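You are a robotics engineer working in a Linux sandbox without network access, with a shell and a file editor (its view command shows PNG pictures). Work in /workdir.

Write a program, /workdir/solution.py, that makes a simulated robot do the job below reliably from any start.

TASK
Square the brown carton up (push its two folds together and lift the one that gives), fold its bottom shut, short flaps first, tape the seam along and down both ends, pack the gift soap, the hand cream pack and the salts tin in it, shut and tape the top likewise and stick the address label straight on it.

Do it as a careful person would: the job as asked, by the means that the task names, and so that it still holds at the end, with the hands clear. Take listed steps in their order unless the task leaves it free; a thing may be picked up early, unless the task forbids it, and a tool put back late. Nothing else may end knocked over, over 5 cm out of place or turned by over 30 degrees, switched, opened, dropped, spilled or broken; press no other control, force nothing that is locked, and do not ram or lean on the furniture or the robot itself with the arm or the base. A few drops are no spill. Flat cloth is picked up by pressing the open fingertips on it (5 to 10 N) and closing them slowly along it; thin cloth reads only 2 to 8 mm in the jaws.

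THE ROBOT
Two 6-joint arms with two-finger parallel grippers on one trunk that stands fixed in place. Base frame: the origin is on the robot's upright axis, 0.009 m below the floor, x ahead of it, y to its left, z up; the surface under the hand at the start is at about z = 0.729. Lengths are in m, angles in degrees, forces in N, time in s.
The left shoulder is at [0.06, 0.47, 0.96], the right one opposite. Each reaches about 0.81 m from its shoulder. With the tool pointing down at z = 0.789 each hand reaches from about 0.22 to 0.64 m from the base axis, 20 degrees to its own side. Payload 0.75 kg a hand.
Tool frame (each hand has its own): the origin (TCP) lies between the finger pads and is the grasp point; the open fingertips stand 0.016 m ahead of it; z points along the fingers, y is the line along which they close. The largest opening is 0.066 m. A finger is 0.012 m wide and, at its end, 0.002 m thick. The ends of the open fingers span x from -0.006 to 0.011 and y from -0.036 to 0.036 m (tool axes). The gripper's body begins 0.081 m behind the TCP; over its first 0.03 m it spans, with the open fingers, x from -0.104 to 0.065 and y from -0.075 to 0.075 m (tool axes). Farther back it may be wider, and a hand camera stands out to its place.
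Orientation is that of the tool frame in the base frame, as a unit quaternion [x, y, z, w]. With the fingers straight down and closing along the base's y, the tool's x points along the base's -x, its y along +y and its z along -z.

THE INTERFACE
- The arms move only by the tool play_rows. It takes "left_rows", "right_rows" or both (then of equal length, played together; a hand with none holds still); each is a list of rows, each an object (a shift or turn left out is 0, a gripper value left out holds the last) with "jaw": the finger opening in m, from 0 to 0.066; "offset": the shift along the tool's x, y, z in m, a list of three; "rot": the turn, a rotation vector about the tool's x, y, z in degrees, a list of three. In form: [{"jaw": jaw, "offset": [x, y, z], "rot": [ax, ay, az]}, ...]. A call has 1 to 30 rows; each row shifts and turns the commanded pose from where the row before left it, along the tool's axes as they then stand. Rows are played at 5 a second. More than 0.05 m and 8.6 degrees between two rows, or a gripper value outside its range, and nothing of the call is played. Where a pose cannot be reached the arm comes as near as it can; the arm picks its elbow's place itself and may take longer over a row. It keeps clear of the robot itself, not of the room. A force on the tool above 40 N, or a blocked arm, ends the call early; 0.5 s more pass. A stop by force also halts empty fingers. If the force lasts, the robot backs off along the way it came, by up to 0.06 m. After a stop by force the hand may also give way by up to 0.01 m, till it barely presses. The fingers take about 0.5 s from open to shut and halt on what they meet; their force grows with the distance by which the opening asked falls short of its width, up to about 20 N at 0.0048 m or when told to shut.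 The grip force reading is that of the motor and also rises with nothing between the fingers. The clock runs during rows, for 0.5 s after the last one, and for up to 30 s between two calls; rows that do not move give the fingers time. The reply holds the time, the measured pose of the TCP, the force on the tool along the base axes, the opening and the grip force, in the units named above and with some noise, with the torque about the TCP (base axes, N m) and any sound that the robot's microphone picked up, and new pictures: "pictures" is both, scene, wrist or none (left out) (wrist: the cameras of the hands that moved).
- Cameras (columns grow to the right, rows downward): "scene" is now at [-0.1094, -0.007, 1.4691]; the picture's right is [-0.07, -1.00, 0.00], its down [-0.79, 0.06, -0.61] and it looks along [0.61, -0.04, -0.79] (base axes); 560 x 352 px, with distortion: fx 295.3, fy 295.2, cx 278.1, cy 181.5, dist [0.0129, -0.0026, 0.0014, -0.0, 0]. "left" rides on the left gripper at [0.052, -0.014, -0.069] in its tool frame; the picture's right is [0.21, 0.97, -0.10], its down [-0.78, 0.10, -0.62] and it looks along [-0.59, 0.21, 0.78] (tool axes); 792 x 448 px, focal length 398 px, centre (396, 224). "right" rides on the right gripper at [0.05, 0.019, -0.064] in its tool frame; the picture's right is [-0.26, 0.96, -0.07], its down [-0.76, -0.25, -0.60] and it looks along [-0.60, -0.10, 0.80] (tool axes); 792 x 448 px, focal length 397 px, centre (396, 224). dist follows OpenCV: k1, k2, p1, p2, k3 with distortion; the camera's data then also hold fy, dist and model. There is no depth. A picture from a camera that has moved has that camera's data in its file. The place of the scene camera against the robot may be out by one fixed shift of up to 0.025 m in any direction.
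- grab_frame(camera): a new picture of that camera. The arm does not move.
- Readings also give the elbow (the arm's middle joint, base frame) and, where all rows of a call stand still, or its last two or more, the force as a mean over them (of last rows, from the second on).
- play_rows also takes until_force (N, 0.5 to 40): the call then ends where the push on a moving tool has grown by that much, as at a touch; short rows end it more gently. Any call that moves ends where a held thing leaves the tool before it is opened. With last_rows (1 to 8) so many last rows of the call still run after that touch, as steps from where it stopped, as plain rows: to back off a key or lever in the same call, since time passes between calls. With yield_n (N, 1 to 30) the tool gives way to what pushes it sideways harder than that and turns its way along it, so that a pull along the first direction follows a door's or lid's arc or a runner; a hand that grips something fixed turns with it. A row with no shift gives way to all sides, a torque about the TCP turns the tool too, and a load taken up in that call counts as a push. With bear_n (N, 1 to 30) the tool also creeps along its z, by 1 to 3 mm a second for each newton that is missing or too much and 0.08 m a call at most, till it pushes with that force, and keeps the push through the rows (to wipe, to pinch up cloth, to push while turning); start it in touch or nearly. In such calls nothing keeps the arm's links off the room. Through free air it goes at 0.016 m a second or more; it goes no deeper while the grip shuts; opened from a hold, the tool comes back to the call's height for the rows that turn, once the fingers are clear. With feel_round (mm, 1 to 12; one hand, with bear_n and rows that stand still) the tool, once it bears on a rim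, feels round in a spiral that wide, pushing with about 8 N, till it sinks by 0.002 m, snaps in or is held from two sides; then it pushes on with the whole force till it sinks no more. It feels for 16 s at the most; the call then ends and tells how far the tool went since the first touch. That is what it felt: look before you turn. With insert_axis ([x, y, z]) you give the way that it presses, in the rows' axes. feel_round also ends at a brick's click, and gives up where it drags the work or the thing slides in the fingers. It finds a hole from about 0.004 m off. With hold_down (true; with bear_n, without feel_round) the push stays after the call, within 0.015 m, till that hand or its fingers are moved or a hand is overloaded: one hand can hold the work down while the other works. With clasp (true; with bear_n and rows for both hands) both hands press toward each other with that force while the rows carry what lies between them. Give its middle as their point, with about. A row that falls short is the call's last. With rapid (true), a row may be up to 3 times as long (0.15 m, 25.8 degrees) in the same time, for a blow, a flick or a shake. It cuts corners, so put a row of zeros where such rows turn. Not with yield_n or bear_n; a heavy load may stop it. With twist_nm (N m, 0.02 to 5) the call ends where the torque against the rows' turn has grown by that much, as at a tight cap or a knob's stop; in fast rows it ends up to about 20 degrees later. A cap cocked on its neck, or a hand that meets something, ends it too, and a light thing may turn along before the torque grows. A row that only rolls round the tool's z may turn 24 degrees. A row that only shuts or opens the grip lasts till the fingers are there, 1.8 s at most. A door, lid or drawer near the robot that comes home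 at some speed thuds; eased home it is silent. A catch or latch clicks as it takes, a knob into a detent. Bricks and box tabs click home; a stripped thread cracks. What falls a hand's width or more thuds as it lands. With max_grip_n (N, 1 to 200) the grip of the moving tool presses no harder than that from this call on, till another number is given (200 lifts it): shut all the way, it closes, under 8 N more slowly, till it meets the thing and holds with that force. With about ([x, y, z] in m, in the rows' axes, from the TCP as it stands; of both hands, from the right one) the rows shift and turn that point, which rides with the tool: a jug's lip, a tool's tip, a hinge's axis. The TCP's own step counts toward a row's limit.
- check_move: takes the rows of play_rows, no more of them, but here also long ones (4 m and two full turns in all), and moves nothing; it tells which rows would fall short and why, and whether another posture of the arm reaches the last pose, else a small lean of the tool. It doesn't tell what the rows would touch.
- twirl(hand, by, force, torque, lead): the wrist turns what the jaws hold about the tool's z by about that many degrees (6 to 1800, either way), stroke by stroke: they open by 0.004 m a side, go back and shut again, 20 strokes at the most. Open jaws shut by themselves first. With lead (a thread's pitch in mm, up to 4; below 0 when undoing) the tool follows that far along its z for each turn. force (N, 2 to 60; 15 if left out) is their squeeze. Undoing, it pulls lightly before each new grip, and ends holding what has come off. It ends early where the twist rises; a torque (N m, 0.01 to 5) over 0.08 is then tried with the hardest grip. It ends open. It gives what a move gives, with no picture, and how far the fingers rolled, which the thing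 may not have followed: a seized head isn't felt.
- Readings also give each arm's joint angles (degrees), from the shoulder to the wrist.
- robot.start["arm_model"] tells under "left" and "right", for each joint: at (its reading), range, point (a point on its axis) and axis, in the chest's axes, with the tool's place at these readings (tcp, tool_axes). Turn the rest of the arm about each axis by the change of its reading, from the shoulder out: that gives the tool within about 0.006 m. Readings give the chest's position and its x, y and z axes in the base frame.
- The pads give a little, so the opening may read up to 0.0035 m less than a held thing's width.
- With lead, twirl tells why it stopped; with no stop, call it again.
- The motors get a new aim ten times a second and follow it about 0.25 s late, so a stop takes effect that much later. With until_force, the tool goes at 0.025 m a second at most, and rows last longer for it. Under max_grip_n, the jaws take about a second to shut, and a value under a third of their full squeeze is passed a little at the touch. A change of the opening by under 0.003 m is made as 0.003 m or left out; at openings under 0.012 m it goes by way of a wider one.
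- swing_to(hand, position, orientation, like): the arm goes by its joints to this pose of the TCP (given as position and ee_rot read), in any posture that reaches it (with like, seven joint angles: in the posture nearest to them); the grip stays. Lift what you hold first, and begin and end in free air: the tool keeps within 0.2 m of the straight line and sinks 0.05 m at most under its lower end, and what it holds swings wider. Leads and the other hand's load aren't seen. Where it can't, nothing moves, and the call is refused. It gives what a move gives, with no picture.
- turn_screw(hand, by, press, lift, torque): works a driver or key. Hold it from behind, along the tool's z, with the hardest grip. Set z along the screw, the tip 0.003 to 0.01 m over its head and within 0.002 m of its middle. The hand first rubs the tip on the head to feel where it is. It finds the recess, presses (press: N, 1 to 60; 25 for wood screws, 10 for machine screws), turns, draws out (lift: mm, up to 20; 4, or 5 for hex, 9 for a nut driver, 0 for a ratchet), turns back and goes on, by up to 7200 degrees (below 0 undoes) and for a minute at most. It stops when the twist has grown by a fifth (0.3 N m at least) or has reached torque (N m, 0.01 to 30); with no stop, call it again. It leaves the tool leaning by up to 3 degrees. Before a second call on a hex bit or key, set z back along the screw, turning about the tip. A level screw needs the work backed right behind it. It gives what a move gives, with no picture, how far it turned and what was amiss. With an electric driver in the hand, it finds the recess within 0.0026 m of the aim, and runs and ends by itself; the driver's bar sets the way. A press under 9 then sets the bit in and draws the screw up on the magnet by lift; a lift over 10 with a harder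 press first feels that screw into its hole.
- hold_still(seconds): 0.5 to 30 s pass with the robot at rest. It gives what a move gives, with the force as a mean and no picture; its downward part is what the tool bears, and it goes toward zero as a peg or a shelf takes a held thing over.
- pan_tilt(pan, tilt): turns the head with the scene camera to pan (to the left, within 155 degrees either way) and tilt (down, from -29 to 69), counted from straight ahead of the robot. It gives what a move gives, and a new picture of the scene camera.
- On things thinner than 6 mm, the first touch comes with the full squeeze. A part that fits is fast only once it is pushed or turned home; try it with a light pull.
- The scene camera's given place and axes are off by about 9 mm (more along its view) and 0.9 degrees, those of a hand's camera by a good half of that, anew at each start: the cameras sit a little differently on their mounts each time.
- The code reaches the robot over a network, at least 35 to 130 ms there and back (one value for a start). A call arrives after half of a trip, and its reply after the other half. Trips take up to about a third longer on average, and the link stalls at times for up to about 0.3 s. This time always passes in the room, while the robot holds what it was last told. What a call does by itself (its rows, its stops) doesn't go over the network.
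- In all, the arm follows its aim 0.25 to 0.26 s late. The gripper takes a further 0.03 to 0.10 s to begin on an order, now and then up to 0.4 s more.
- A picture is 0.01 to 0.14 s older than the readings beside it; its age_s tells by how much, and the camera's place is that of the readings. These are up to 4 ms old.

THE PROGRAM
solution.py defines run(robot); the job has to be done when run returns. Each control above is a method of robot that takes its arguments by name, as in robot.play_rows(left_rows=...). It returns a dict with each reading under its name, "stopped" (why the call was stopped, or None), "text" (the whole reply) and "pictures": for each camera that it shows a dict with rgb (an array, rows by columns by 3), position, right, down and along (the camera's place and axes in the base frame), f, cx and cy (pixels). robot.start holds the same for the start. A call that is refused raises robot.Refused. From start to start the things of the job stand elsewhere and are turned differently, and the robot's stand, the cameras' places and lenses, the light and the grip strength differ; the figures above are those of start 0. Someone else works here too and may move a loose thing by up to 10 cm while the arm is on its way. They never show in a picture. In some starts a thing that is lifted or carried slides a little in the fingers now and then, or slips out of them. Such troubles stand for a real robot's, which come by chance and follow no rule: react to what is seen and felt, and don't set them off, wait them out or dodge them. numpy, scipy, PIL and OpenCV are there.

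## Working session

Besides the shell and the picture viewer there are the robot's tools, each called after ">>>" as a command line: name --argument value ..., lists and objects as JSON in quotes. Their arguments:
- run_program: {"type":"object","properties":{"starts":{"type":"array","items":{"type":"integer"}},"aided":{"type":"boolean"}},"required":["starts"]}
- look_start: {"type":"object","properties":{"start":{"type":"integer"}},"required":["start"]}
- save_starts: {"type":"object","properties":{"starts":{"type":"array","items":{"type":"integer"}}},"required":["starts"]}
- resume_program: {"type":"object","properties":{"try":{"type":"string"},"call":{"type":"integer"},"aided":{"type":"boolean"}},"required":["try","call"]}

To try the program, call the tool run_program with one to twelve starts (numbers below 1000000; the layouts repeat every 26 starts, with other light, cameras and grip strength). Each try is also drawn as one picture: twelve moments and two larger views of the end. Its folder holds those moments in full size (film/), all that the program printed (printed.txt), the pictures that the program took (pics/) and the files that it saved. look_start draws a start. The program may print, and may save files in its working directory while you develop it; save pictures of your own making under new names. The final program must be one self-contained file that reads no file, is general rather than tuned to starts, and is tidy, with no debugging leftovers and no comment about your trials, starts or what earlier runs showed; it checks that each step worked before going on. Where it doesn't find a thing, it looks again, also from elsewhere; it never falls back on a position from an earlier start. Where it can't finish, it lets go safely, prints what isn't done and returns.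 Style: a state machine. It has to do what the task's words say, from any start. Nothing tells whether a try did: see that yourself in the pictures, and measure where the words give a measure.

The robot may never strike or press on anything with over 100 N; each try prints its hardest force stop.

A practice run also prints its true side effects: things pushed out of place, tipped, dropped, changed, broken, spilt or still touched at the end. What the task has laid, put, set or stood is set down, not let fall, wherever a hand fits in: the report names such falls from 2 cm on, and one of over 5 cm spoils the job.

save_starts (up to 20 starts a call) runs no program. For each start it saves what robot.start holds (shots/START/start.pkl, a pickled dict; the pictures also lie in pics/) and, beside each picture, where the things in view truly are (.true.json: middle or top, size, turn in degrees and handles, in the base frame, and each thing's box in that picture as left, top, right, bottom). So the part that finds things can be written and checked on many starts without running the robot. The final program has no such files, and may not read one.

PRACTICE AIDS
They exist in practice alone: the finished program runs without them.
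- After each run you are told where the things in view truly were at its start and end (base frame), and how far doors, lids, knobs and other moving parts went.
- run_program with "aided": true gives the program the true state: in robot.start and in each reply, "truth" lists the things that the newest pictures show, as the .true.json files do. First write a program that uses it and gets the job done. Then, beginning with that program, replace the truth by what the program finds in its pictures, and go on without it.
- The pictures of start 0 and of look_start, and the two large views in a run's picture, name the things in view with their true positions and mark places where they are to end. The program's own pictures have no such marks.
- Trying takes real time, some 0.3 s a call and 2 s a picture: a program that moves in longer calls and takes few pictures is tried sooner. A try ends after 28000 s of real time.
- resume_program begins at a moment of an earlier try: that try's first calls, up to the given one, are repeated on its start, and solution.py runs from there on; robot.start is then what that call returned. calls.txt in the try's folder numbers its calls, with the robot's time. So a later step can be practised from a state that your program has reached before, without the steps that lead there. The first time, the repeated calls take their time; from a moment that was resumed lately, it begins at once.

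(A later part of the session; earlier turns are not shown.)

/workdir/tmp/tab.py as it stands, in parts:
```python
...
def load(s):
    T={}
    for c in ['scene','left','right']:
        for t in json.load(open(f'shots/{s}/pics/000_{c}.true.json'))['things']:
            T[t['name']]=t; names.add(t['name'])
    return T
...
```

View /workdir/runs/004_start0/film.png

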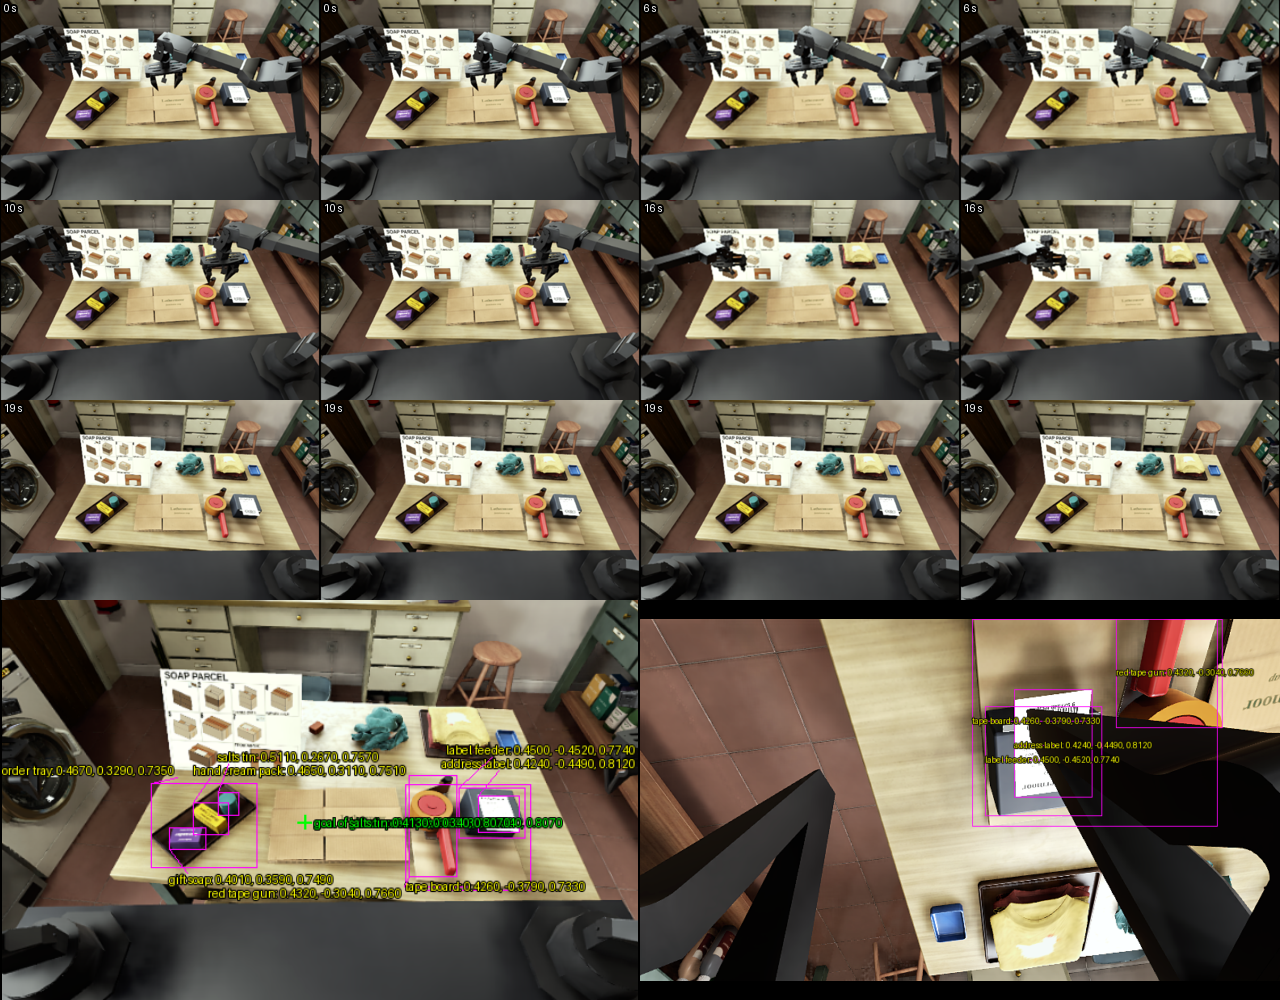

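```bash
cd /workdir; python3 -c "
import cv2, numpy as np
a=[cv2.imread('runs/004_start0/pics/'+n)[::-1,::-1] for n in ['014_left.png','010_right.png','011_right.png']]
cv2.imwrite('tmp/a.png',np.vstack([cv2.resize(a[0],None,fx=2,fy=2,interpolation=cv2.INTER_CUBIC),np.hstack(a[1:])]))
"
```

```text
(no output)
```

View /workdir/tmp/a.png

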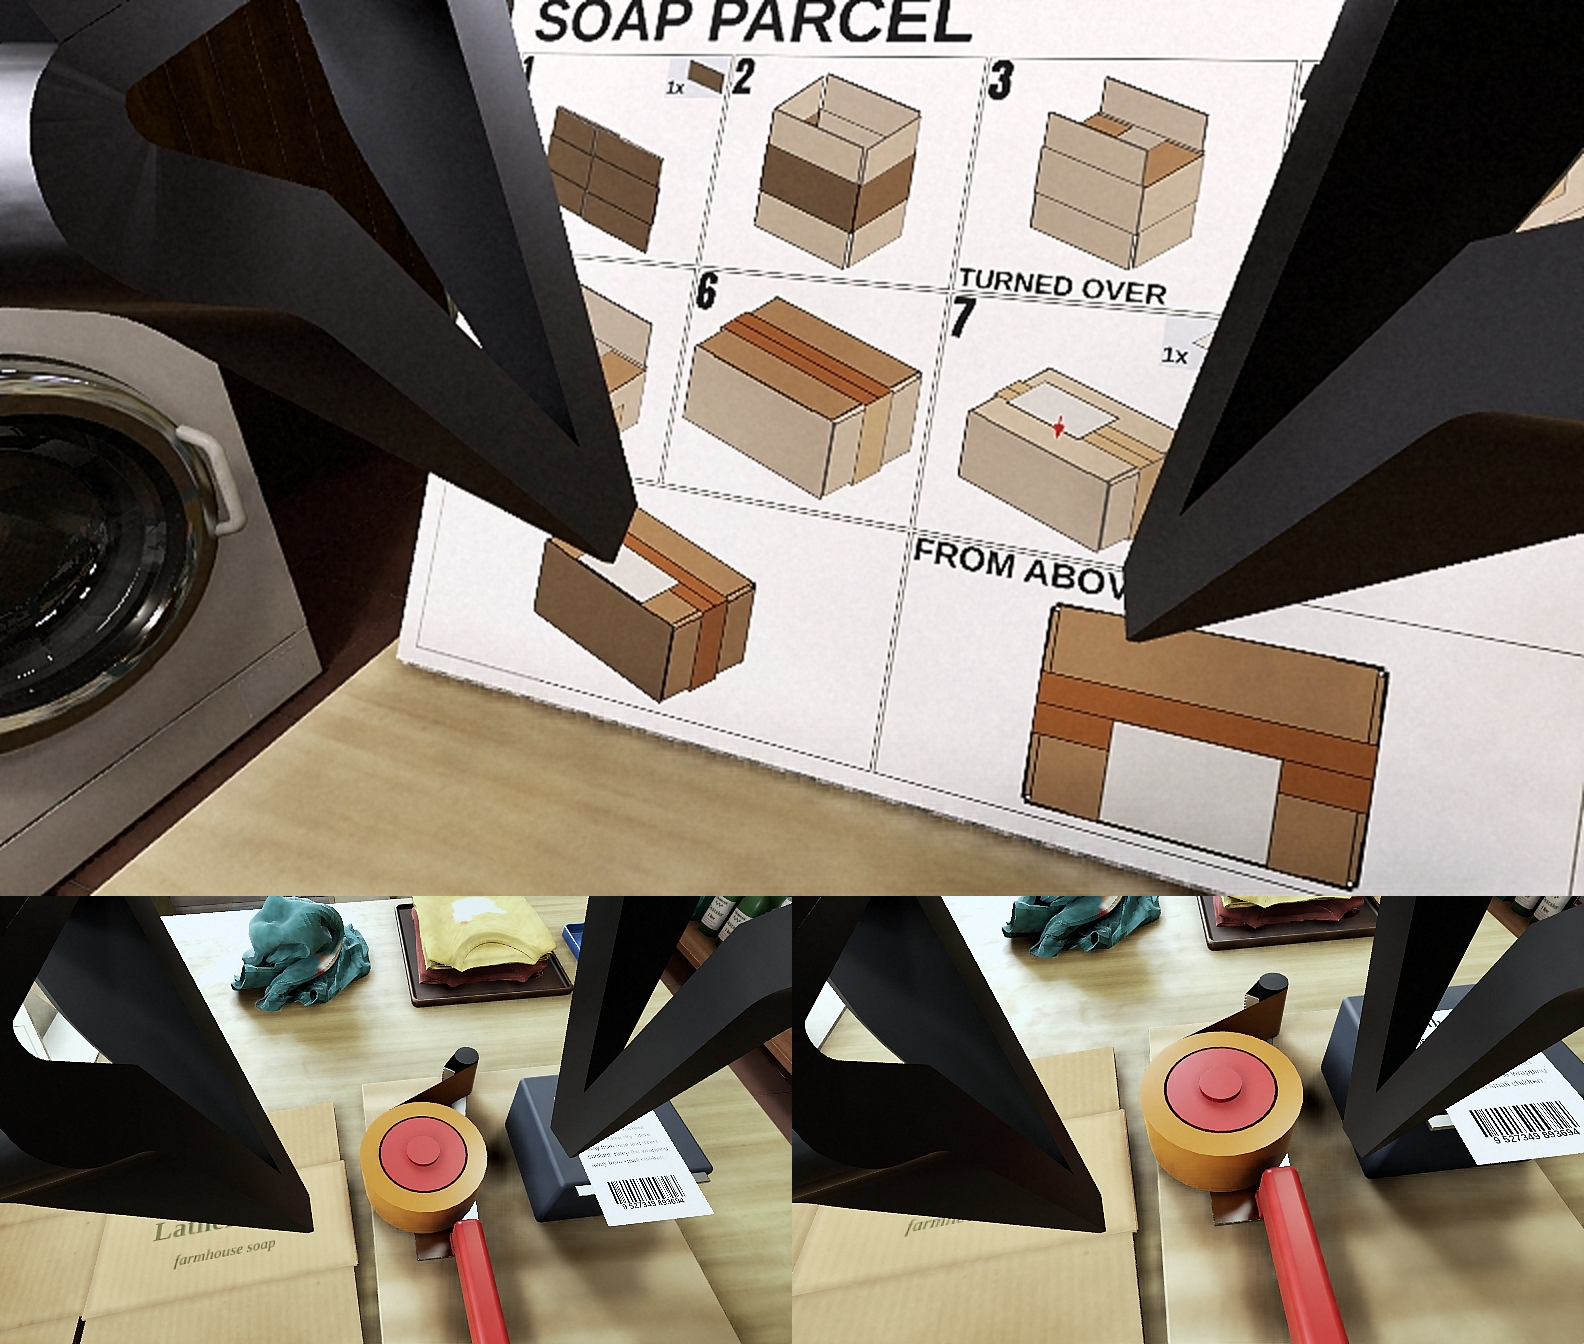

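```bash
cd /workdir; cat > dev/kin.py <<'E'
import math
import numpy as np
import cv2
from scipy.spatial.transform import Rotation as Rot

EX, EY, EZ = np.eye(3)
SIDE = {"left": 1.0, "right": -1.0}
UPPER_ARM, UPPER_BEND, FOREARM, HAND = math.hypot(0.3, 0.06), math.atan2(0.06, 0.3), 0.3, 0.2
JOINT_RANGE = np.array([[-175, 175], [-104, 70], [2, 178], [-175, 175], [-105, 126], [-175, 175]], float)


def vec(*a):
    return np.array(a, float)


def unit(v):
    return np.asarray(v, float) / np.linalg.norm(v)


def turn(axis, degrees):
    return Rot.from_rotvec(unit(axis) * math.radians(degrees)).as_matrix()


def pose(p=(0, 0, 0), R=np.eye(3)):
    T = np.eye(4)
    T[:3, :3], T[:3, 3] = R, p
    return T


def inverse(T):
    return pose(-T[:3, :3].T @ T[:3, 3], T[:3, :3].T)


def apply(T, points):
    return np.asarray(points, float) @ T[:3, :3].T + T[:3, 3]


def shifted(T, d):
    return pose(T[:3, 3] + d, T[:3, :3])


def rotvec(R):
    return np.degrees(Rot.from_matrix(R).as_rotvec())


def tool_axes(fingers, closing):
    """Tool orientation from the way the fingers point and the line they close along."""
    z = unit(fingers)
    y = unit(np.asarray(closing, float) - z * np.dot(closing, z))
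    return np.column_stack([np.cross(y, z), y, z])


def between(A, B, t):
    R = A[:3, :3] @ Rot.from_rotvec(np.radians(rotvec(A[:3, :3].T @ B[:3, :3])) * t).as_matrix()
    return pose(A[:3, 3] + t * (B[:3, 3] - A[:3, 3]), R)


def wrap(degrees, period=360.0):
    return (degrees + period / 2) % period - period / 2


def shoulder(hand):
    return vec(0.06, 0.47 * SIDE[hand], 0.9602)


def forward(hand, q):
    """Tool pose for six joint angles."""
    s = -SIDE[hand]
    waist = turn(EZ, s * q[0])
    elbow = shoulder(hand) + waist @ turn(EY, q[1]) @ vec(0.06, 0, 0.3)
    fore = waist @ turn(EY, q[1] + q[2])
    R = fore @ turn(EZ, s * q[3]) @ turn(EY, q[4]) @ turn(EZ, s * q[5])
    return pose(elbow + fore[:, 2] * FOREARM + R[:, 2] * HAND, R)


def postures(hand, T):
    """Both wrist solutions (elbow up) for a tool pose; none where it is out of reach."""
    s = -SIDE[hand]
    w = T[:3, 3] - T[:3, 2] * HAND - shoulder(hand)
    d = np.linalg.norm(w)
    if d > UPPER_ARM + FOREARM - 0.003:
        return []
    azimuth = math.degrees(math.atan2(w[1], w[0]))
    lean = math.atan2(math.hypot(w[0], w[1]), w[2])
    upper = lean - math.acos((UPPER_ARM ** 2 + d * d - FOREARM ** 2) / (2 * UPPER_ARM * d))
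    fore = lean + math.acos((FOREARM ** 2 + d * d - UPPER_ARM ** 2) / (2 * FOREARM * d))
    q1, q2 = math.degrees(upper - UPPER_BEND), math.degrees(fore - upper + UPPER_BEND)
    M = (turn(EZ, azimuth) @ turn(EY, q1 + q2)).T @ T[:3, :3]
    bend = math.degrees(math.acos(np.clip(M[2, 2], -1, 1)))
    a, b = math.degrees(math.atan2(M[1, 2], M[0, 2])), math.degrees(math.atan2(M[2, 1], -M[2, 0]))
    return [vec(s * azimuth, q1, q2, s * a, bend, s * b),
            vec(s * azimuth, q1, q2, s * wrap(a + 180), -bend, s * wrap(b + 180))]


def joint_margin(q):
    return min((q - JOINT_RANGE[:, 0]).min(), (JOINT_RANGE[:, 1] - q).min())
E
cat > dev/motion.py <<'E'


class Stopped(Exception):
    pass


class Arms:
    """Plays absolute tool poses as rows and keeps track of what is commanded."""

    def __init__(self, robot):
        self.robot = robot
        self.reading = robot.start
        self.aim = {h: self.measured(h) for h in SIDE}
        self.jaw = {h: self.opening(h) for h in SIDE}

    def measured(self, hand):
        r = self.reading
        return pose(r[hand + "_position"], Rot.from_quat(r[hand + "_ee_rot"]).as_matrix())

    def joints(self, hand):
        return np.delete(np.array(self.reading[hand + "_joint angles"], float), 2)

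    def force(self, hand):
        return np.array(self.reading[hand + "_contact_force"], float)

    def opening(self, hand):
        return self.reading[hand + "_opening"]

    def note(self, reply):
        self.reading = {**self.reading, **reply}
        DEV.record(self, reply)
        return reply

    def swing(self, hand, T, flip=False):
        q = postures(hand, T)[flip]
        reply = self.robot.swing_to(hand=hand, position=T[:3, 3].tolist(),
                                    orientation=Rot.from_matrix(T[:3, :3]).as_quat().tolist(),
                                    like=np.insert(q, 2, 0).tolist())
        self.aim[hand] = T.copy()
        return self.note(reply)

    def play(self, paths, jaws=None, **options):
        """paths: hand -> poses, one for each row."""
        count = max(len(p) for p in paths.values())
        for first in range(0, count, 30):
            rows = {}
            for hand, path in paths.items():
                rows[hand + "_rows"] = out = []
                for i in range(first, min(count, first + 30)):
                    T = path[min(i, len(path) - 1)]
                    step = inverse(self.aim[hand]) @ T
                    out.append({"offset": step[:3, 3].tolist(), "rot": rotvec(step[:3, :3]).tolist()})
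                    self.aim[hand] = T
                if jaws and hand in jaws and first == 0:
                    out[0]["jaw"] = self.jaw[hand] = float(jaws[hand])
            reply = self.note(self.robot.play_rows(**rows, **options))
            if reply["stopped"]:
                DEV.log("stopped:", reply["stopped"])
                for hand in paths:
                    self.aim[hand] = self.measured(hand)
                return reply
        return reply

    def move(self, goals, speed=0.15, spin=35.0, jaws=None, **options):
        """goals: hand -> a pose or a list of way poses, passed in step with the other hand."""
        goals = {h: [g] if isinstance(g, np.ndarray) else list(g) for h, g in goals.items()}
        at = {h: self.aim[h] for h in goals}
        paths = {h: [] for h in goals}
        for k in range(max(len(g) for g in goals.values())):
            to = {h: g[min(k, len(g) - 1)] for h, g in goals.items()}
            count = 1
            for h in goals:
                step = inverse(at[h]) @ to[h]
                count = max(count, math.ceil(np.linalg.norm(step[:3, 3]) * 5 / speed - 1e-6),
                            math.ceil(np.linalg.norm(rotvec(step[:3, :3])) * 5 / spin - 1e-6))
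            for h in goals:
                paths[h] += [between(at[h], to[h], (i + 1) / count) for i in range(count)]
            at = to
        return self.play(paths, jaws, **options)

    def grip(self, hand, width, rows=1, **options):
        return self.play({hand: [self.aim[hand]] * rows}, {hand: width}, **options)
E
cat > dev/devtools.py <<'E'


import pickle, os, traceback


class Dev:
    def __init__(self):
        self.rec = []
        self.lines = []
        self.pics = []
        self.calls = 0
        self.truth = {}
        self.arms = None

    def wrap(self, robot):
        dev = self

        class W:
            Refused = robot.Refused
            start = robot.start

            def __getattr__(self, name):
                def call(**kw):
                    dev.calls += 1
                    try:
                        r = getattr(robot, name)(**kw)
                    except robot.Refused as e:
                        dev.log("REFUSED", name, e)
                        raise
                    dev.last = (name, {k: v for k, v in kw.items() if not k.endswith("_rows")})
                    dev.seen(r)
                    return r
                return call
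        self.robot = W()
        self.seen(robot.start)
        return self.robot

    def seen(self, r):
        self.fresh = {t["name"]: t for t in r.get("truth") or []}
        self.truth.update(self.fresh)
        for cam, p in (r.get("pictures") or {}).items():
            rd = self.arms.reading if self.arms else r
            rd = {**rd, **r}
            self.pics.append(dict(call=self.calls, cam=cam, tag="", truth=self.fresh,
                                  reading={k: v for k, v in rd.items() if k not in ("pictures", "truth", "text", "arm_model")},
                                  png=cv2.imencode(".png", p["rgb"][:, :, ::-1])[1],
                                  pic={k: v for k, v in p.items() if k != "rgb"}))

    def record(self, arms, reply):
        self.arms = arms
        self.rec.append(dict(call=self.calls, what=self.last, aim={h: T.copy() for h, T in arms.aim.items()}, jaw=dict(arms.jaw),
                             reply={k: v for k, v in reply.items() if k != "pictures"}))

    def log(self, *a):
        with np.printoptions(precision=4, suppress=True, linewidth=200):
            self.lines.append("[%d] " % self.calls + " ".join(("%.4f" % x if isinstance(x, float) else str(x)) for x in a))

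    def snap(self, cam, tag=""):
        r = self.robot.grab_frame(camera=cam)
        self.pics[-1]["tag"] = tag
        return r["pictures"][cam]

    def state(self, tag, hands=("left", "right")):
        a = self.arms
        for h in hands:
            M = a.measured(h)
            self.log(tag, h[0], "p", M[:3, 3], "err_mm", np.round((M[:3, 3] - a.aim[h][:3, 3]) * 1000, 1),
                     "rot", np.round(rotvec(M[:3, :3] @ a.aim[h][:3, :3].T), 1), "F", a.force(h), "M", a.reading[h + "_moment"], "jaw", a.opening(h))

    def save(self):
        pickle.dump(dict(rec=self.rec, pics=self.pics, marks=getattr(self, "marks", {})), open("dev.pkl", "wb"))
        open("log.txt", "w").write("\n".join(self.lines) + "\n")


DEV = Dev()


def run(robot):
    robot = DEV.wrap(robot)
    try:
        experiment(robot)
    except Exception:
        DEV.log(traceback.format_exc())
        print(traceback.format_exc()[-600:])
    DEV.save()
E
cat > mk.sh <<'E'
#!/bin/bash
# builds solution.py from the library parts and one experiment
cd /workdir
cat dev/kin.py dev/motion.py dev/devtools.py "$@" > solution.py && python3 -m py_compile solution.py
E
chmod +x mk.sh
python3 - <<'E'
import sys; sys.path.insert(0,'dev')
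from kin import *
np.set_printoptions(precision=4,suppress=True)
for h,q,p,qu in [('left',[26.2, 22.9, 87.6, -14.2, 48.5, 33.6],[0.5482, 0.2706, 0.9257],[-0.001, 0.978, 0.002, 0.211]),('right',[35.7, 1.1,  98.6, 0.1, 81.9, 35.4],[0.3487, -0.2626, 1.0086],[-0.002, 1.0, -0.007, -0.011])]:
    T=forward(h,q); print(T[:3,3],p,Rot.from_matrix(T[:3,:3]).as_quat(),qu, postures(h,T))
import json
c=json.load(open('runs/004_start0/pics/018_scene.json')); print(c)
def hit(u,v,z):
    d=np.array(c['along'])+(u-c['cx'])/c['f']*np.array(c['right'])+(v-c['cy'])/c['f']*np.array(c['down']); p=np.array(c['position']); return p+d*(z-p[2])/d[2]
k=560/640
for n,(u,v,z) in dict(plat=(300,903,0.833),tabfl=(108,878,0.729),tabfr=(608,908,0.729),tabbr=(515,710,0.729)).items(): print(n,hit(u*k,(v-600)*k,z))
E
```

```text
[0.5484 0.2706 0.9257] [0.5482, 0.2706, 0.9257] [0.0006 0.9778 0.0017 0.2096] [-0.001, 0.978, 0.002, 0.211] [array([ 26.2,  22.9,  87.6, -14.2,  48.5,  33.6]), array([  26.2,   22.9,   87.6,  165.8,  -48.5, -146.4])]
[ 0.3488 -0.2621  1.0085] [0.3487, -0.2626, 1.0086] [-0.0025  0.9999 -0.0074 -0.0119] [-0.002, 1.0, -0.007, -0.011] [array([35.7,  1.1, 98.6,  0.1, 81.9, 35.4]), array([  35.7,    1.1,   98.6, -179.9,  -81.9, -144.6])]
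{'position': [-0.1057, -0.0001, 1.4732], 'right': [-0.001, -1.0, 0.0], 'down': [-0.7663, 0.0008, -0.6425], 'along': [0.6425, -0.0007, -0.7663], 'f': 295.3, 'cx': 278.1, 'cy': 181.5, 'fy': 295.2, 'dist': [0.0129, -0.0026, 0.0014, -0.0, 0], 'model': 'radial', 'age_s': 0.134}
plat [0.1816 0.0352 0.833 ]
tabfl [0.2933 0.5132 0.729 ]
tabfr [ 0.2154 -0.6685  0.729 ]
tabbr [ 1.0002 -0.7499  0.729 ]
```

```bash
cd /workdir; cat > dev/look.py <<'E'


def cam_in_tool(robot, hand):
    p = robot.start["pictures"].get(hand) or robot.grab_frame(camera=hand)["pictures"][hand]
    r = robot.start
    T = pose(r[hand + "_position"], Rot.from_quat(r[hand + "_ee_rot"]).as_matrix())
    return inverse(T) @ pose(p["position"], np.column_stack([p["right"], p["down"], p["along"]]))


def view_pose(C, hand, target, direction, dist, rolls=range(-180, 180, 15)):
    ray = unit(C[:3, :3] @ vec(0, -0.25, 1))
    A = tool_axes(ray, EY)
    best = None
    for roll in rolls:
        d = unit(direction)
        B = turn(d, roll) @ tool_axes(d, np.cross(EZ, d) if abs(d[2]) < 0.99 else EY)
        R = B @ A.T
        T = pose(np.asarray(target) - d * dist - R @ C[:3, 3], R)
        qs = postures(hand, T)
        if not qs or joint_margin(qs[0]) < 3:
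            continue
        low = apply(T, [[0, .036, .016], [0, -.036, .016], [-.104, 0, -.09], [.065, 0, -.09], [0, .075, -.09], [0, -.075, -.09]])[:, 2].min()
        score = min(low, 0.82) - 1e-5 * abs(qs[0][5])
        if best is None or score > best[0]:
            best = score, T
    return best
E
cat > dev/x1.py <<'E'


def experiment(robot):
    A = Arms(robot); DEV.arms = A
    C = cam_in_tool(robot, "right")
    DOWN = tool_axes(-EZ, EY)
    views = [((0.55, -0.33, 0.766), (0.05, 0, -1), 0.16), ((0.40, -0.30, 0.766), (0.05, 0, -1), 0.16), ((0.45, -0.30, 0.766), (0.0, 0, -1), 0.3),
             ((0.55, -0.33, 0.766), (0.0, -0.7, -0.7), 0.19), ((0.55, -0.33, 0.766), (0.3, 0.6, -0.7), 0.2),
             ((0.55, -0.33, 0.766), (-0.4, 0.3, -0.8), 0.18), ((0.40, -0.30, 0.766), (0.5, -0.6, -0.6), 0.2), ((0.45, -0.30, 0.766), (0.0, -0.9, -0.4), 0.3),
             ((0.38, -0.445, 0.81), (0.8, 0, -0.5), 0.17), ((0.38, -0.445, 0.81), (0.3, 0.9, -0.2), 0.2), ((0.42, -0.445, 0.81), (0.0, 0, -1), 0.2),
             ((0.35, -0.2, 0.735), (0.7, 0.3, -0.6), 0.2)]
    for t, d, r in views:
        b = view_pose(C, "right", t, d, r)
        DEV.log(t, d, b and b[0])
        if b is None or b[0] < 0.79:
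            continue
        try:
            A.move({"right": shifted(A.aim["right"], 0.04 * EZ)})
            A.swing("right", shifted(b[1], 0.04 * EZ))
            A.move({"right": b[1]})
        except Exception as e:
            DEV.log("skip", e)
            continue
        DEV.state("view", ["right"])
        DEV.snap("right")
E
./mk.sh dev/look.py dev/x1.py
cat > show.py <<'E'
#!/usr/bin/env python3
"""show.py RUN [indices...] [-c cols] [-s scale] [--crop x0,y0,x1,y1]: mosaic of a run's pictures in tmp/a.png"""
import sys, pickle, glob, argparse, cv2, numpy as np
def rundir(r):
    return sorted(glob.glob('/workdir/runs/*_start*'), key=lambda d: int(d.split('/')[-1].split('_')[0]))[-1] if r == 'l' else glob.glob('/workdir/runs/%03d_start*' % int(r))[0]
def load(r):
    d = pickle.load(open(glob.glob(rundir(r) + '/**/dev.pkl', recursive=True)[0], 'rb'))
    for p in d['pics']:
        p['pic']['rgb'] = cv2.imdecode(p['png'], 1)[:, :, ::-1].copy()
    return d
def mosaic(ims, cols):
    h = max(i.shape[0] for i in ims); w = max(i.shape[1] for i in ims)
    cols = min(cols, len(ims)); rows = -(-len(ims) // cols)
    out = np.zeros((rows * h, cols * w, 3), np.uint8)
    for k, i in enumerate(ims):
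        out[k // cols * h:k // cols * h + i.shape[0], k % cols * w:k % cols * w + i.shape[1]] = i
    return out
if __name__ == '__main__':
    ap = argparse.ArgumentParser(); ap.add_argument('run'); ap.add_argument('idx', nargs='*', type=int)
    ap.add_argument('-c', type=int, default=2); ap.add_argument('-s', type=float, default=1); ap.add_argument('--crop', default='150,70,414,219'); ap.add_argument('--cam'); ap.add_argument('-l', action='store_true'); ap.add_argument('-t')
    a = ap.parse_args(); d = load(a.run); ims = []
    for k, p in enumerate(d['pics']):
        if a.l: print(k, p['call'], p['cam'], p['tag'], end='; ')
        if (a.idx and k not in a.idx) or (not a.idx and p['call'] == 0) or (a.cam and p['cam'] not in a.cam) or (a.t and a.t not in p['tag']): continue
        im = p['pic']['rgb'][:, :, ::-1]
        if p['cam'] == 'scene':
            x0, y0, x1, y1 = map(int, a.crop.split(',')); f = 792 / (x1 - x0) * a.s
            im = cv2.resize(im[y0:y1, x0:x1], None, fx=f, fy=f, interpolation=cv2.INTER_CUBIC)
        else:
            if p['pic']['down'][2] > 0: im = im[::-1, ::-1]
            im = cv2.resize(im, None, fx=a.s, fy=a.s, interpolation=cv2.INTER_AREA if a.s < 1 else cv2.INTER_CUBIC)
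        im = im.copy(); t = '%d c%d %s %s' % (k, p['call'], p['cam'][0], p['tag'])
        cv2.putText(im, t, (3, 14), 0, 0.5, (0, 0, 0), 3); cv2.putText(im, t, (3, 14), 0, 0.5, (0, 255, 255), 1); ims.append(im)
    if ims: cv2.imwrite('/workdir/tmp/a.png', mosaic(ims, a.c))
E
chmod +x show.py
```

```text
(no output)
```

>>> run_program --starts '[0]' --aided true

```text
start 0: the program ran to its end; ended at 46 s after 41 calls; force stops 0; side effects: none; picture: runs/005_start0/film.png
truly, at the start (base frame, m): brown carton middle [0.458, 0.033, 0.73], turned -91.0 degrees; gift soap middle [0.401, 0.359, 0.749], turned 91.0 degrees; brown carton inside top [0.413, 0.034, 0.807], turned -91.0 degrees; hand cream pack middle [0.465, 0.311, 0.751], turned 53.0 degrees; salts tin middle [0.511, 0.267, 0.757], turned 169.0 degrees; address label middle [0.424, -0.449, 0.812], turned -96.0 degrees; order tray middle [0.467, 0.329, 0.735], turned -131.0 degrees; brown carton back bottom flap middle [0.367, -0.115, 0.74], turned to 0.0 degrees (shut 90.0, open 0.0); brown carton front bottom flap middle [0.369, 0.035, 0.73], turned to 0.0 degrees (shut 90.0, open 0.0); brown carton back wall middle [0.456, -0.117, 0.74], turned to 178.0 degrees (shut 90.0, open 0.0); brown carton left bottom flap middle [0.374, 0.07, 0.737], turned to 0.0 degrees (shut 90.0, open 0.0); brown carton left wall middle [0.459, 0.068, 0.737], turned to 2.0 degrees (shut 90.0, open 0.0); brown carton back top flap middle [0.544, -0.118, 0.74], turned to 0.0 degrees (shut 90.0, open 0.0); brown carton front top flap middle [0.547, 0.032, 0.73], turned to 0.0 degrees (shut 90.0, open 0.0); brown carton left top flap middle [0.544, 0.067, 0.737], turned to 0.0 degrees (shut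 90.0, open 0.0); carton leaflet middle [0.759, 0.266, 0.861], turned -96.0 degrees
truly, at the end (base frame, m): brown carton middle [0.458, 0.033, 0.73], turned -91.0 degrees; gift soap middle [0.401, 0.359, 0.749], turned 91.0 degrees; brown carton inside top [0.413, 0.034, 0.807], turned -91.0 degrees; hand cream pack middle [0.465, 0.311, 0.751], turned 53.0 degrees; salts tin middle [0.511, 0.267, 0.757], turned 169.0 degrees; address label middle [0.424, -0.449, 0.812], turned -96.0 degrees; brown carton right bottom flap middle [0.37, -0.15, 0.733], turned to -0.0 degrees (shut 90.0, open 0.0); brown carton back bottom flap middle [0.367, -0.115, 0.74], turned to 0.0 degrees (shut 90.0, open 0.0); red tape gun middle [0.432, -0.304, 0.766], turned -6.0 degrees; tape board middle [0.426, -0.379, 0.733], turned -96.0 degrees; brown carton right wall middle [0.455, -0.152, 0.733], turned to 2.0 degrees (shut 90.0, open 0.0); brown carton back wall middle [0.456, -0.117, 0.74], turned to 178.0 degrees (shut 90.0, open 0.0); order tray middle [0.467, 0.329, 0.735], turned -131.0 degrees; label feeder middle [0.45, -0.452, 0.774], turned -96.0 degrees; brown carton right top flap middle [0.54, -0.153, 0.733], turned to -0.0 degrees (shut 90.0, open 0.0); brown carton back top flap middle [0.544, -0.118, 0.74], turned to 0.0 degrees (shut 90.0, open 0.0)
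truly, parts that move: brown carton back bottom flap turns from 90 (shut) to 0 (open) degrees: 0 at the start, 0 to 0 on the way, 0 at the end; brown carton front bottom flap turns from 90 (shut) to 0 (open) degrees: 0 at the start, 0 to 0 on the way, 0 at the end; brown carton back wall turns from 90 (shut) to 0 (open) degrees: 178 at the start, 178 to 178 on the way, 178 at the end; brown carton left bottom flap turns from 90 (shut) to 0 (open) degrees: 0 at the start, 0 to 0 on the way, 0 at the end; brown carton left wall turns from 90 (shut) to 0 (open) degrees: 2 at the start, 2 to 2 on the way, 2 at the end; brown carton back top flap turns from 90 (shut) to 0 (open) degrees: 0 at the start, 0 to 0 on the way, 0 at the end; brown carton front top flap turns from 90 (shut) to 0 (open) degrees: 0 at the start, 0 to 0 on the way, 0 at the end; brown carton left top flap turns from 90 (shut) to 0 (open) degrees: 0 at the start, 0 to 0 on the way, 0 at the end
```

```bash
cd /workdir; ls runs/005_start0; cat runs/005_start0/log.txt; ./show.py 5 -l
```

```text
calls.txt
dev.pkl
film
film.png
log.txt
pics
printed.txt
solution.py
[0] (0.55, -0.33, 0.766) (0.05, 0, -1) 0.8200
[1] skip list index out of range
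[1] (0.4, -0.3, 0.766) (0.05, 0, -1) 0.8200
[4] view r p [ 0.4203 -0.3048  0.8454] err_mm [-1.2  0.1 -2.1] rot [-0.4  0.5 -0.2] F [0.8 0.9 4.5] M [-0.06, 0.34, -0.07] jaw 0.0660
[5] (0.45, -0.3, 0.766) (0.0, 0, -1) 0.8200
[8] view r p [ 0.4738 -0.31    0.9791] err_mm [ 0.4  1.4 -7.2] rot [-0.4  1.  -0.1] F [7.4 3.5 3.2] M [-0.04, 0.29, 0.01] jaw 0.0660
[9] (0.55, -0.33, 0.766) (0.0, -0.7, -0.7) 0.8191
[12] view r p [ 0.5392 -0.274   0.8404] err_mm [ -5.9  -3.9 -21.7] rot [-1.4  2.2  0.1] F [28.8 15.1 -4.6] M [-0.27, 0.24, -0.02] jaw 0.0660
[13] (0.55, -0.33, 0.766) (0.3, 0.6, -0.7) 0.8196
[16] view r p [ 0.5357 -0.4148  0.8505] err_mm [-0.9  0.1 -3.7] rot [-0.2  1.  -0.1] F [ 0.9 -0.3  4.5] M [0.0, 0.3, 0.23] jaw 0.0660
[17] (0.55, -0.33, 0.766) (-0.4, 0.3, -0.8) 0.8191
[20] view r p [ 0.5762 -0.3855  0.8469] err_mm [-2.  -1.9 -3.2] rot [-0.1  0.8  0. ] F [ 1.1 -0.4  4.4] M [0.17, 0.25, 0.2] jaw 0.0660
[21] (0.4, -0.3, 0.766) (0.5, -0.6, -0.6) 0.8194
[24] view r p [ 0.3538 -0.2341  0.8569] err_mm [-1.2 -1.3 -1.9] rot [-0.   0.5 -0.4] F [0.  1.5 4.7] M [-0.25, 0.23, -0.2] jaw 0.0660
[25] (0.45, -0.3, 0.766) (0.0, -0.9, -0.4) None
[25] (0.38, -0.445, 0.81) (0.8, 0, -0.5) 0.8199
[28] view r p [ 0.3132 -0.4613  0.8742] err_mm [-0.6  0.8 -0.4] rot [-0.2  0.6  0.2] F [-0.1  0.2  6. ] M [-0.04, 0.25, 0.08] jaw 0.0660
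[29] (0.38, -0.445, 0.81) (0.3, 0.9, -0.2) 0.8187
[32] view r p [ 0.3626 -0.5592  0.8485] err_mm [-1.6  1.5 -0.6] rot [0.1 0.4 0.2] F [ 0.8 -1.1  4.5] M [0.25, 0.15, 0.23] jaw 0.0660
[33] (0.42, -0.445, 0.81) (0.0, 0, -1) 0.8200
[36] view r p [ 0.4395 -0.4626  0.9289] err_mm [-0.2 -0.5 -1.4] rot [ 0.   0.5 -0.2] F [1.9 1.  4.4] M [0.07, 0.36, -0.03] jaw 0.0660
[37] (0.35, -0.2, 0.735) (0.7, 0.3, -0.6) 0.8091
[40] view r p [ 0.2823 -0.2494  0.8251] err_mm [ 1.3 -1.3  0.2] rot [ 0.1  0.2 -1. ] F [0.1 0.4 2.4] M [-0.26, -0.12, -0.24] jaw 0.0660
0 0 scene ; 1 0 right ; 2 0 left ; 3 5 right ; 4 9 right ; 5 13 right ; 6 17 right ; 7 21 right ; 8 25 right ; 9 29 right ; 10 33 right ; 11 37 right ; 12 41 right ; 
```

View /workdir/tmp/a.png

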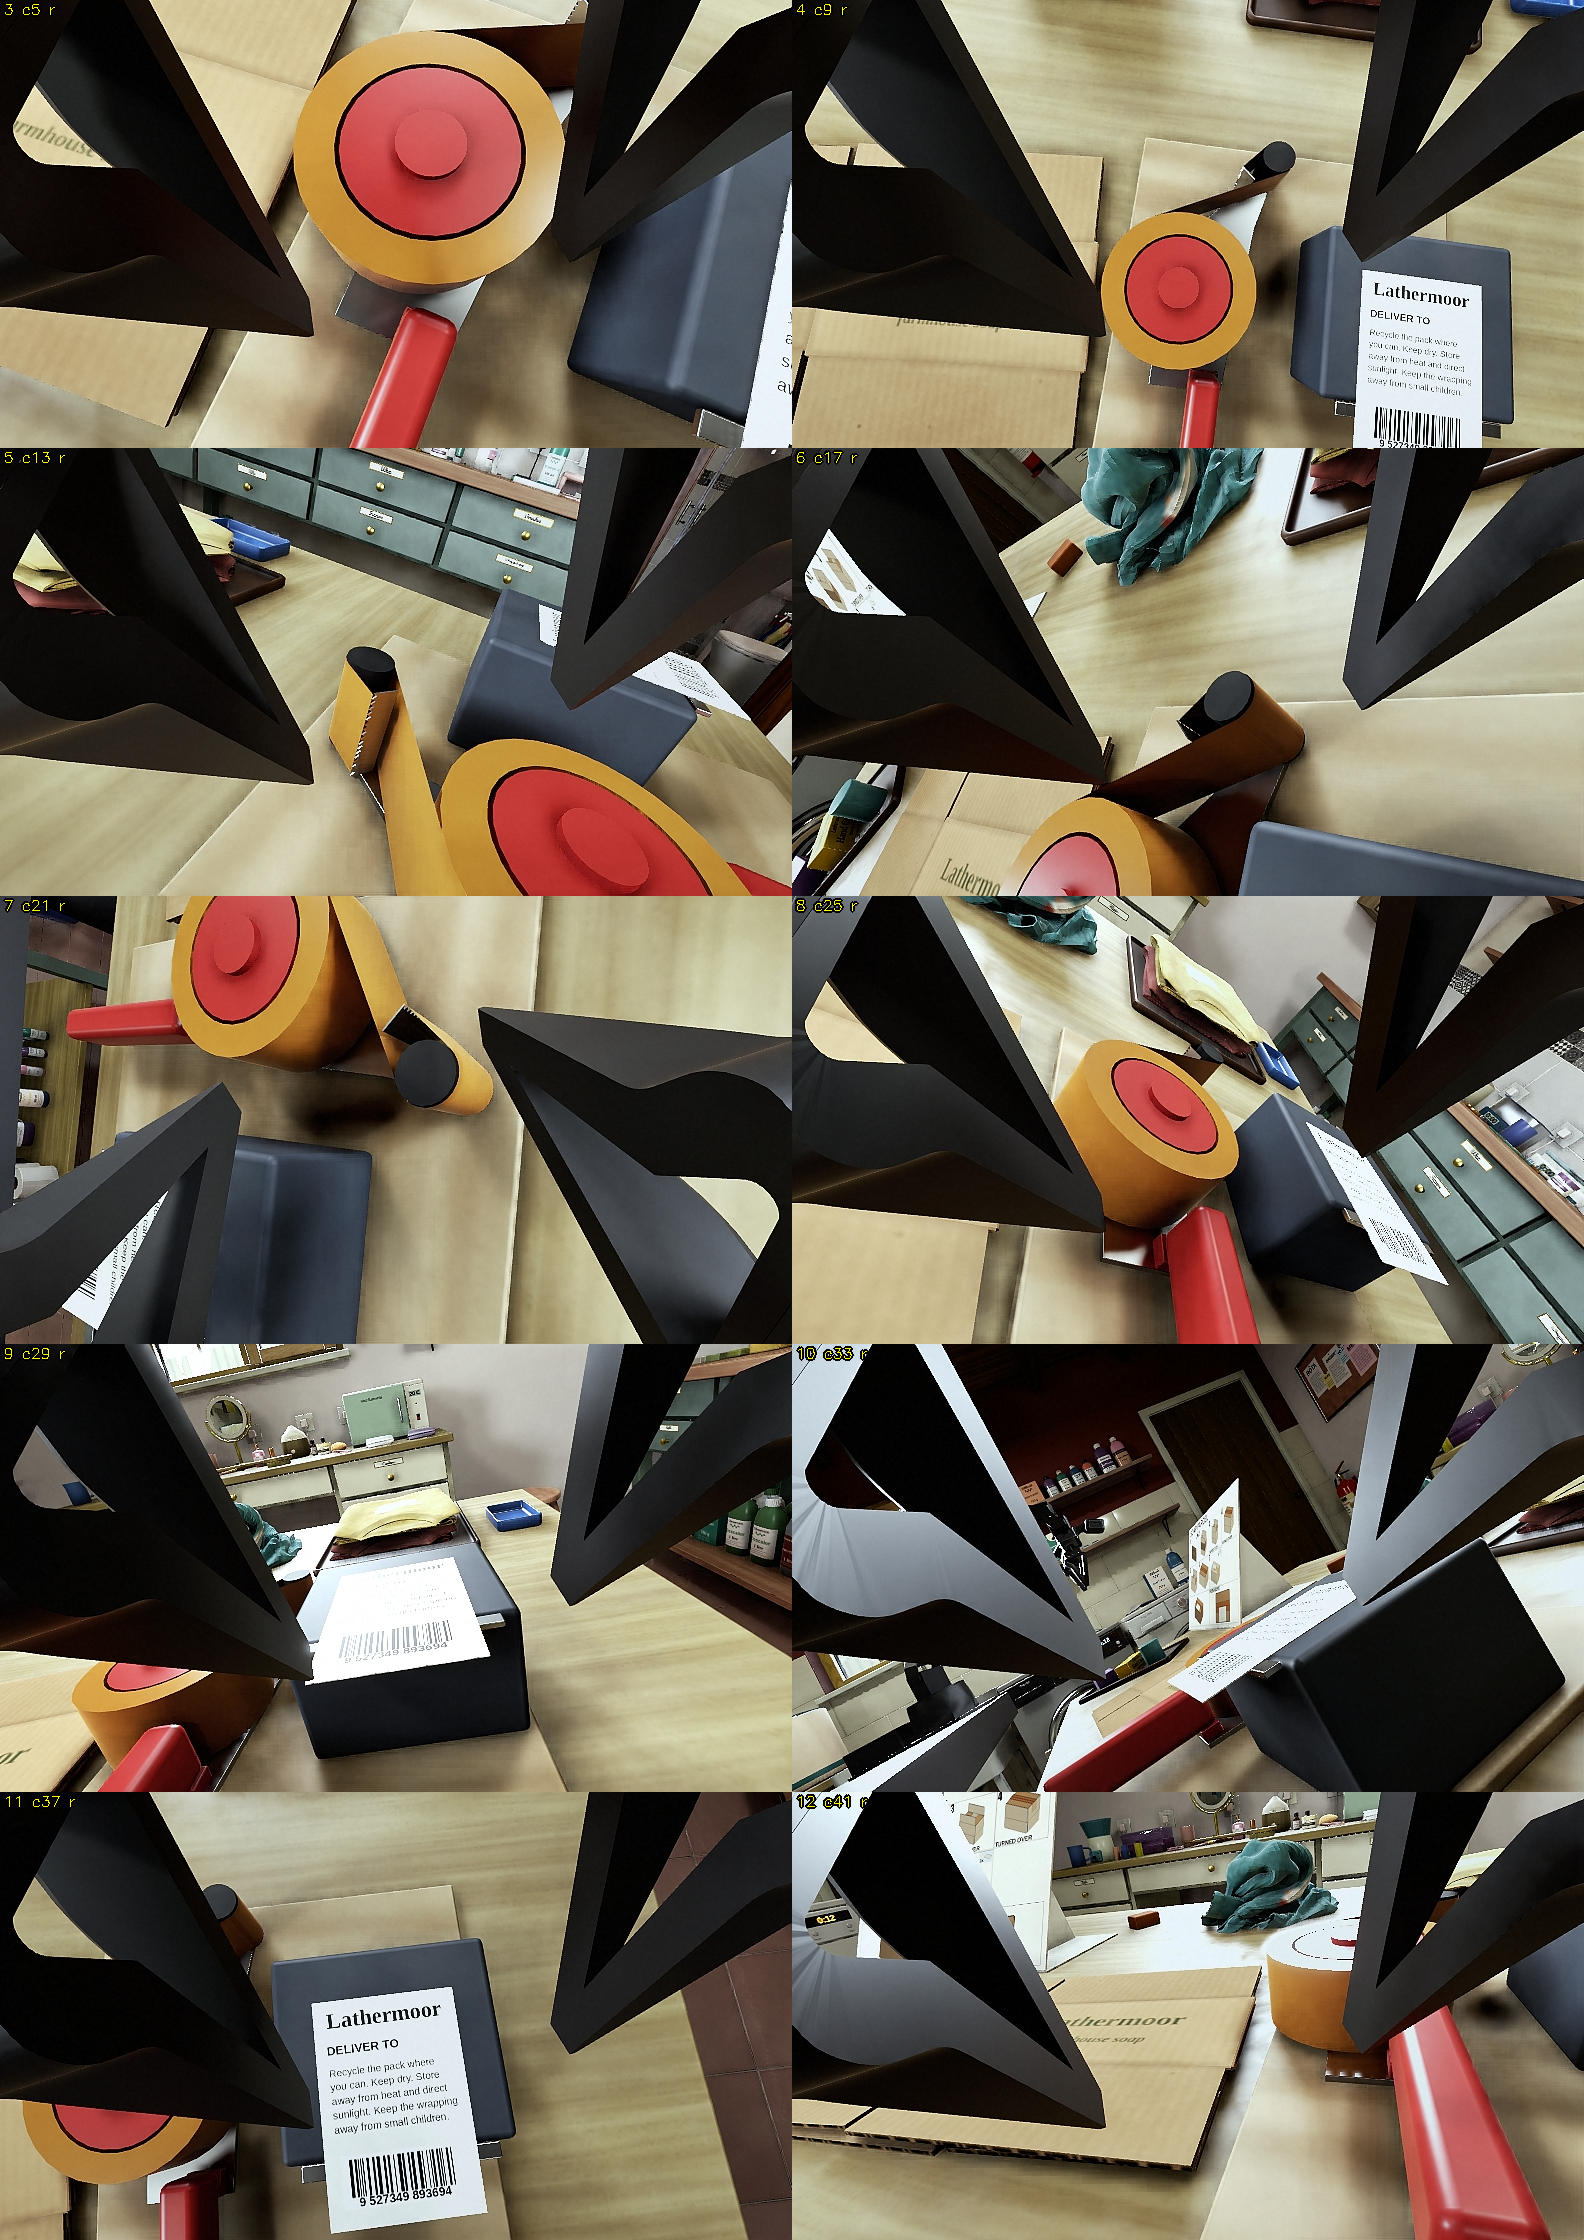

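```bash
cd /workdir; cat > tmp/r.py <<'E'
import sys; sys.path.insert(0,'.'); sys.path.insert(0,'dev')
from show import *; from kin import *
d=load(5)
def rect(p,G,z,x0,x1,y0,y1,res):
    X,Y=np.meshgrid(np.arange(x0,x1,res),np.arange(y1,y0,-res))
    P=apply(G,np.stack([X,Y,np.full_like(X,z)],-1))-p['position']
    w=P@p['along']
    im=cv2.remap(p['rgb'][:,:,::-1],(p['cx']+p['f']*(P@p['right'])/w).astype('f'),(p['cy']+p['f']*(P@p['down'])/w).astype('f'),cv2.INTER_CUBIC)
    im=(255*(im/255.)**0.6).astype(np.uint8)
    for x in np.arange(np.ceil(x0*50)/50,x1,0.02):
        u=int((x-x0)/res); cv2.line(im,(u,0),(u,im.shape[0]),(255,255,0),1); cv2.putText(im,'%d'%round(x*1000),(u+2,12),0,0.45,(255,0,0),1)
    for y in np.arange(np.ceil(y0*50)/50,y1,0.02):
        v=int((y1-y)/res); cv2.line(im,(0,v),(im.shape[1],v),(255,255,0),1); cv2.putText(im,'%d'%round(y*1000),(2,v-2),0,0.45,(255,0,0),1)
    return im
G=pose((0.432,-0.304,0.766),turn(EZ,-6))
a=rect(d['pics'][4]['pic'],G,0.026,-0.12,0.2,-0.08,0.08,0.00025)
b=cv2.resize((255*(d['pics'][7]['pic']['rgb'][80:240,330:530,::-1]/255.)**0.6).astype(np.uint8),None,fx=3.2,fy=3.2,interpolation=cv2.INTER_CUBIC)
c=cv2.resize((255*(d['pics'][5]['pic']['rgb'][::-1,::-1][185:345,270:470,::-1]/255.)**0.6).astype(np.uint8),None,fx=3.2,fy=3.2,interpolation=cv2.INTER_CUBIC)
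cv2.imwrite('tmp/a.png',np.vstack([a[:,:1280],np.hstack([b,c])]))
E
python3 tmp/r.py
```

```text
(no output)
```

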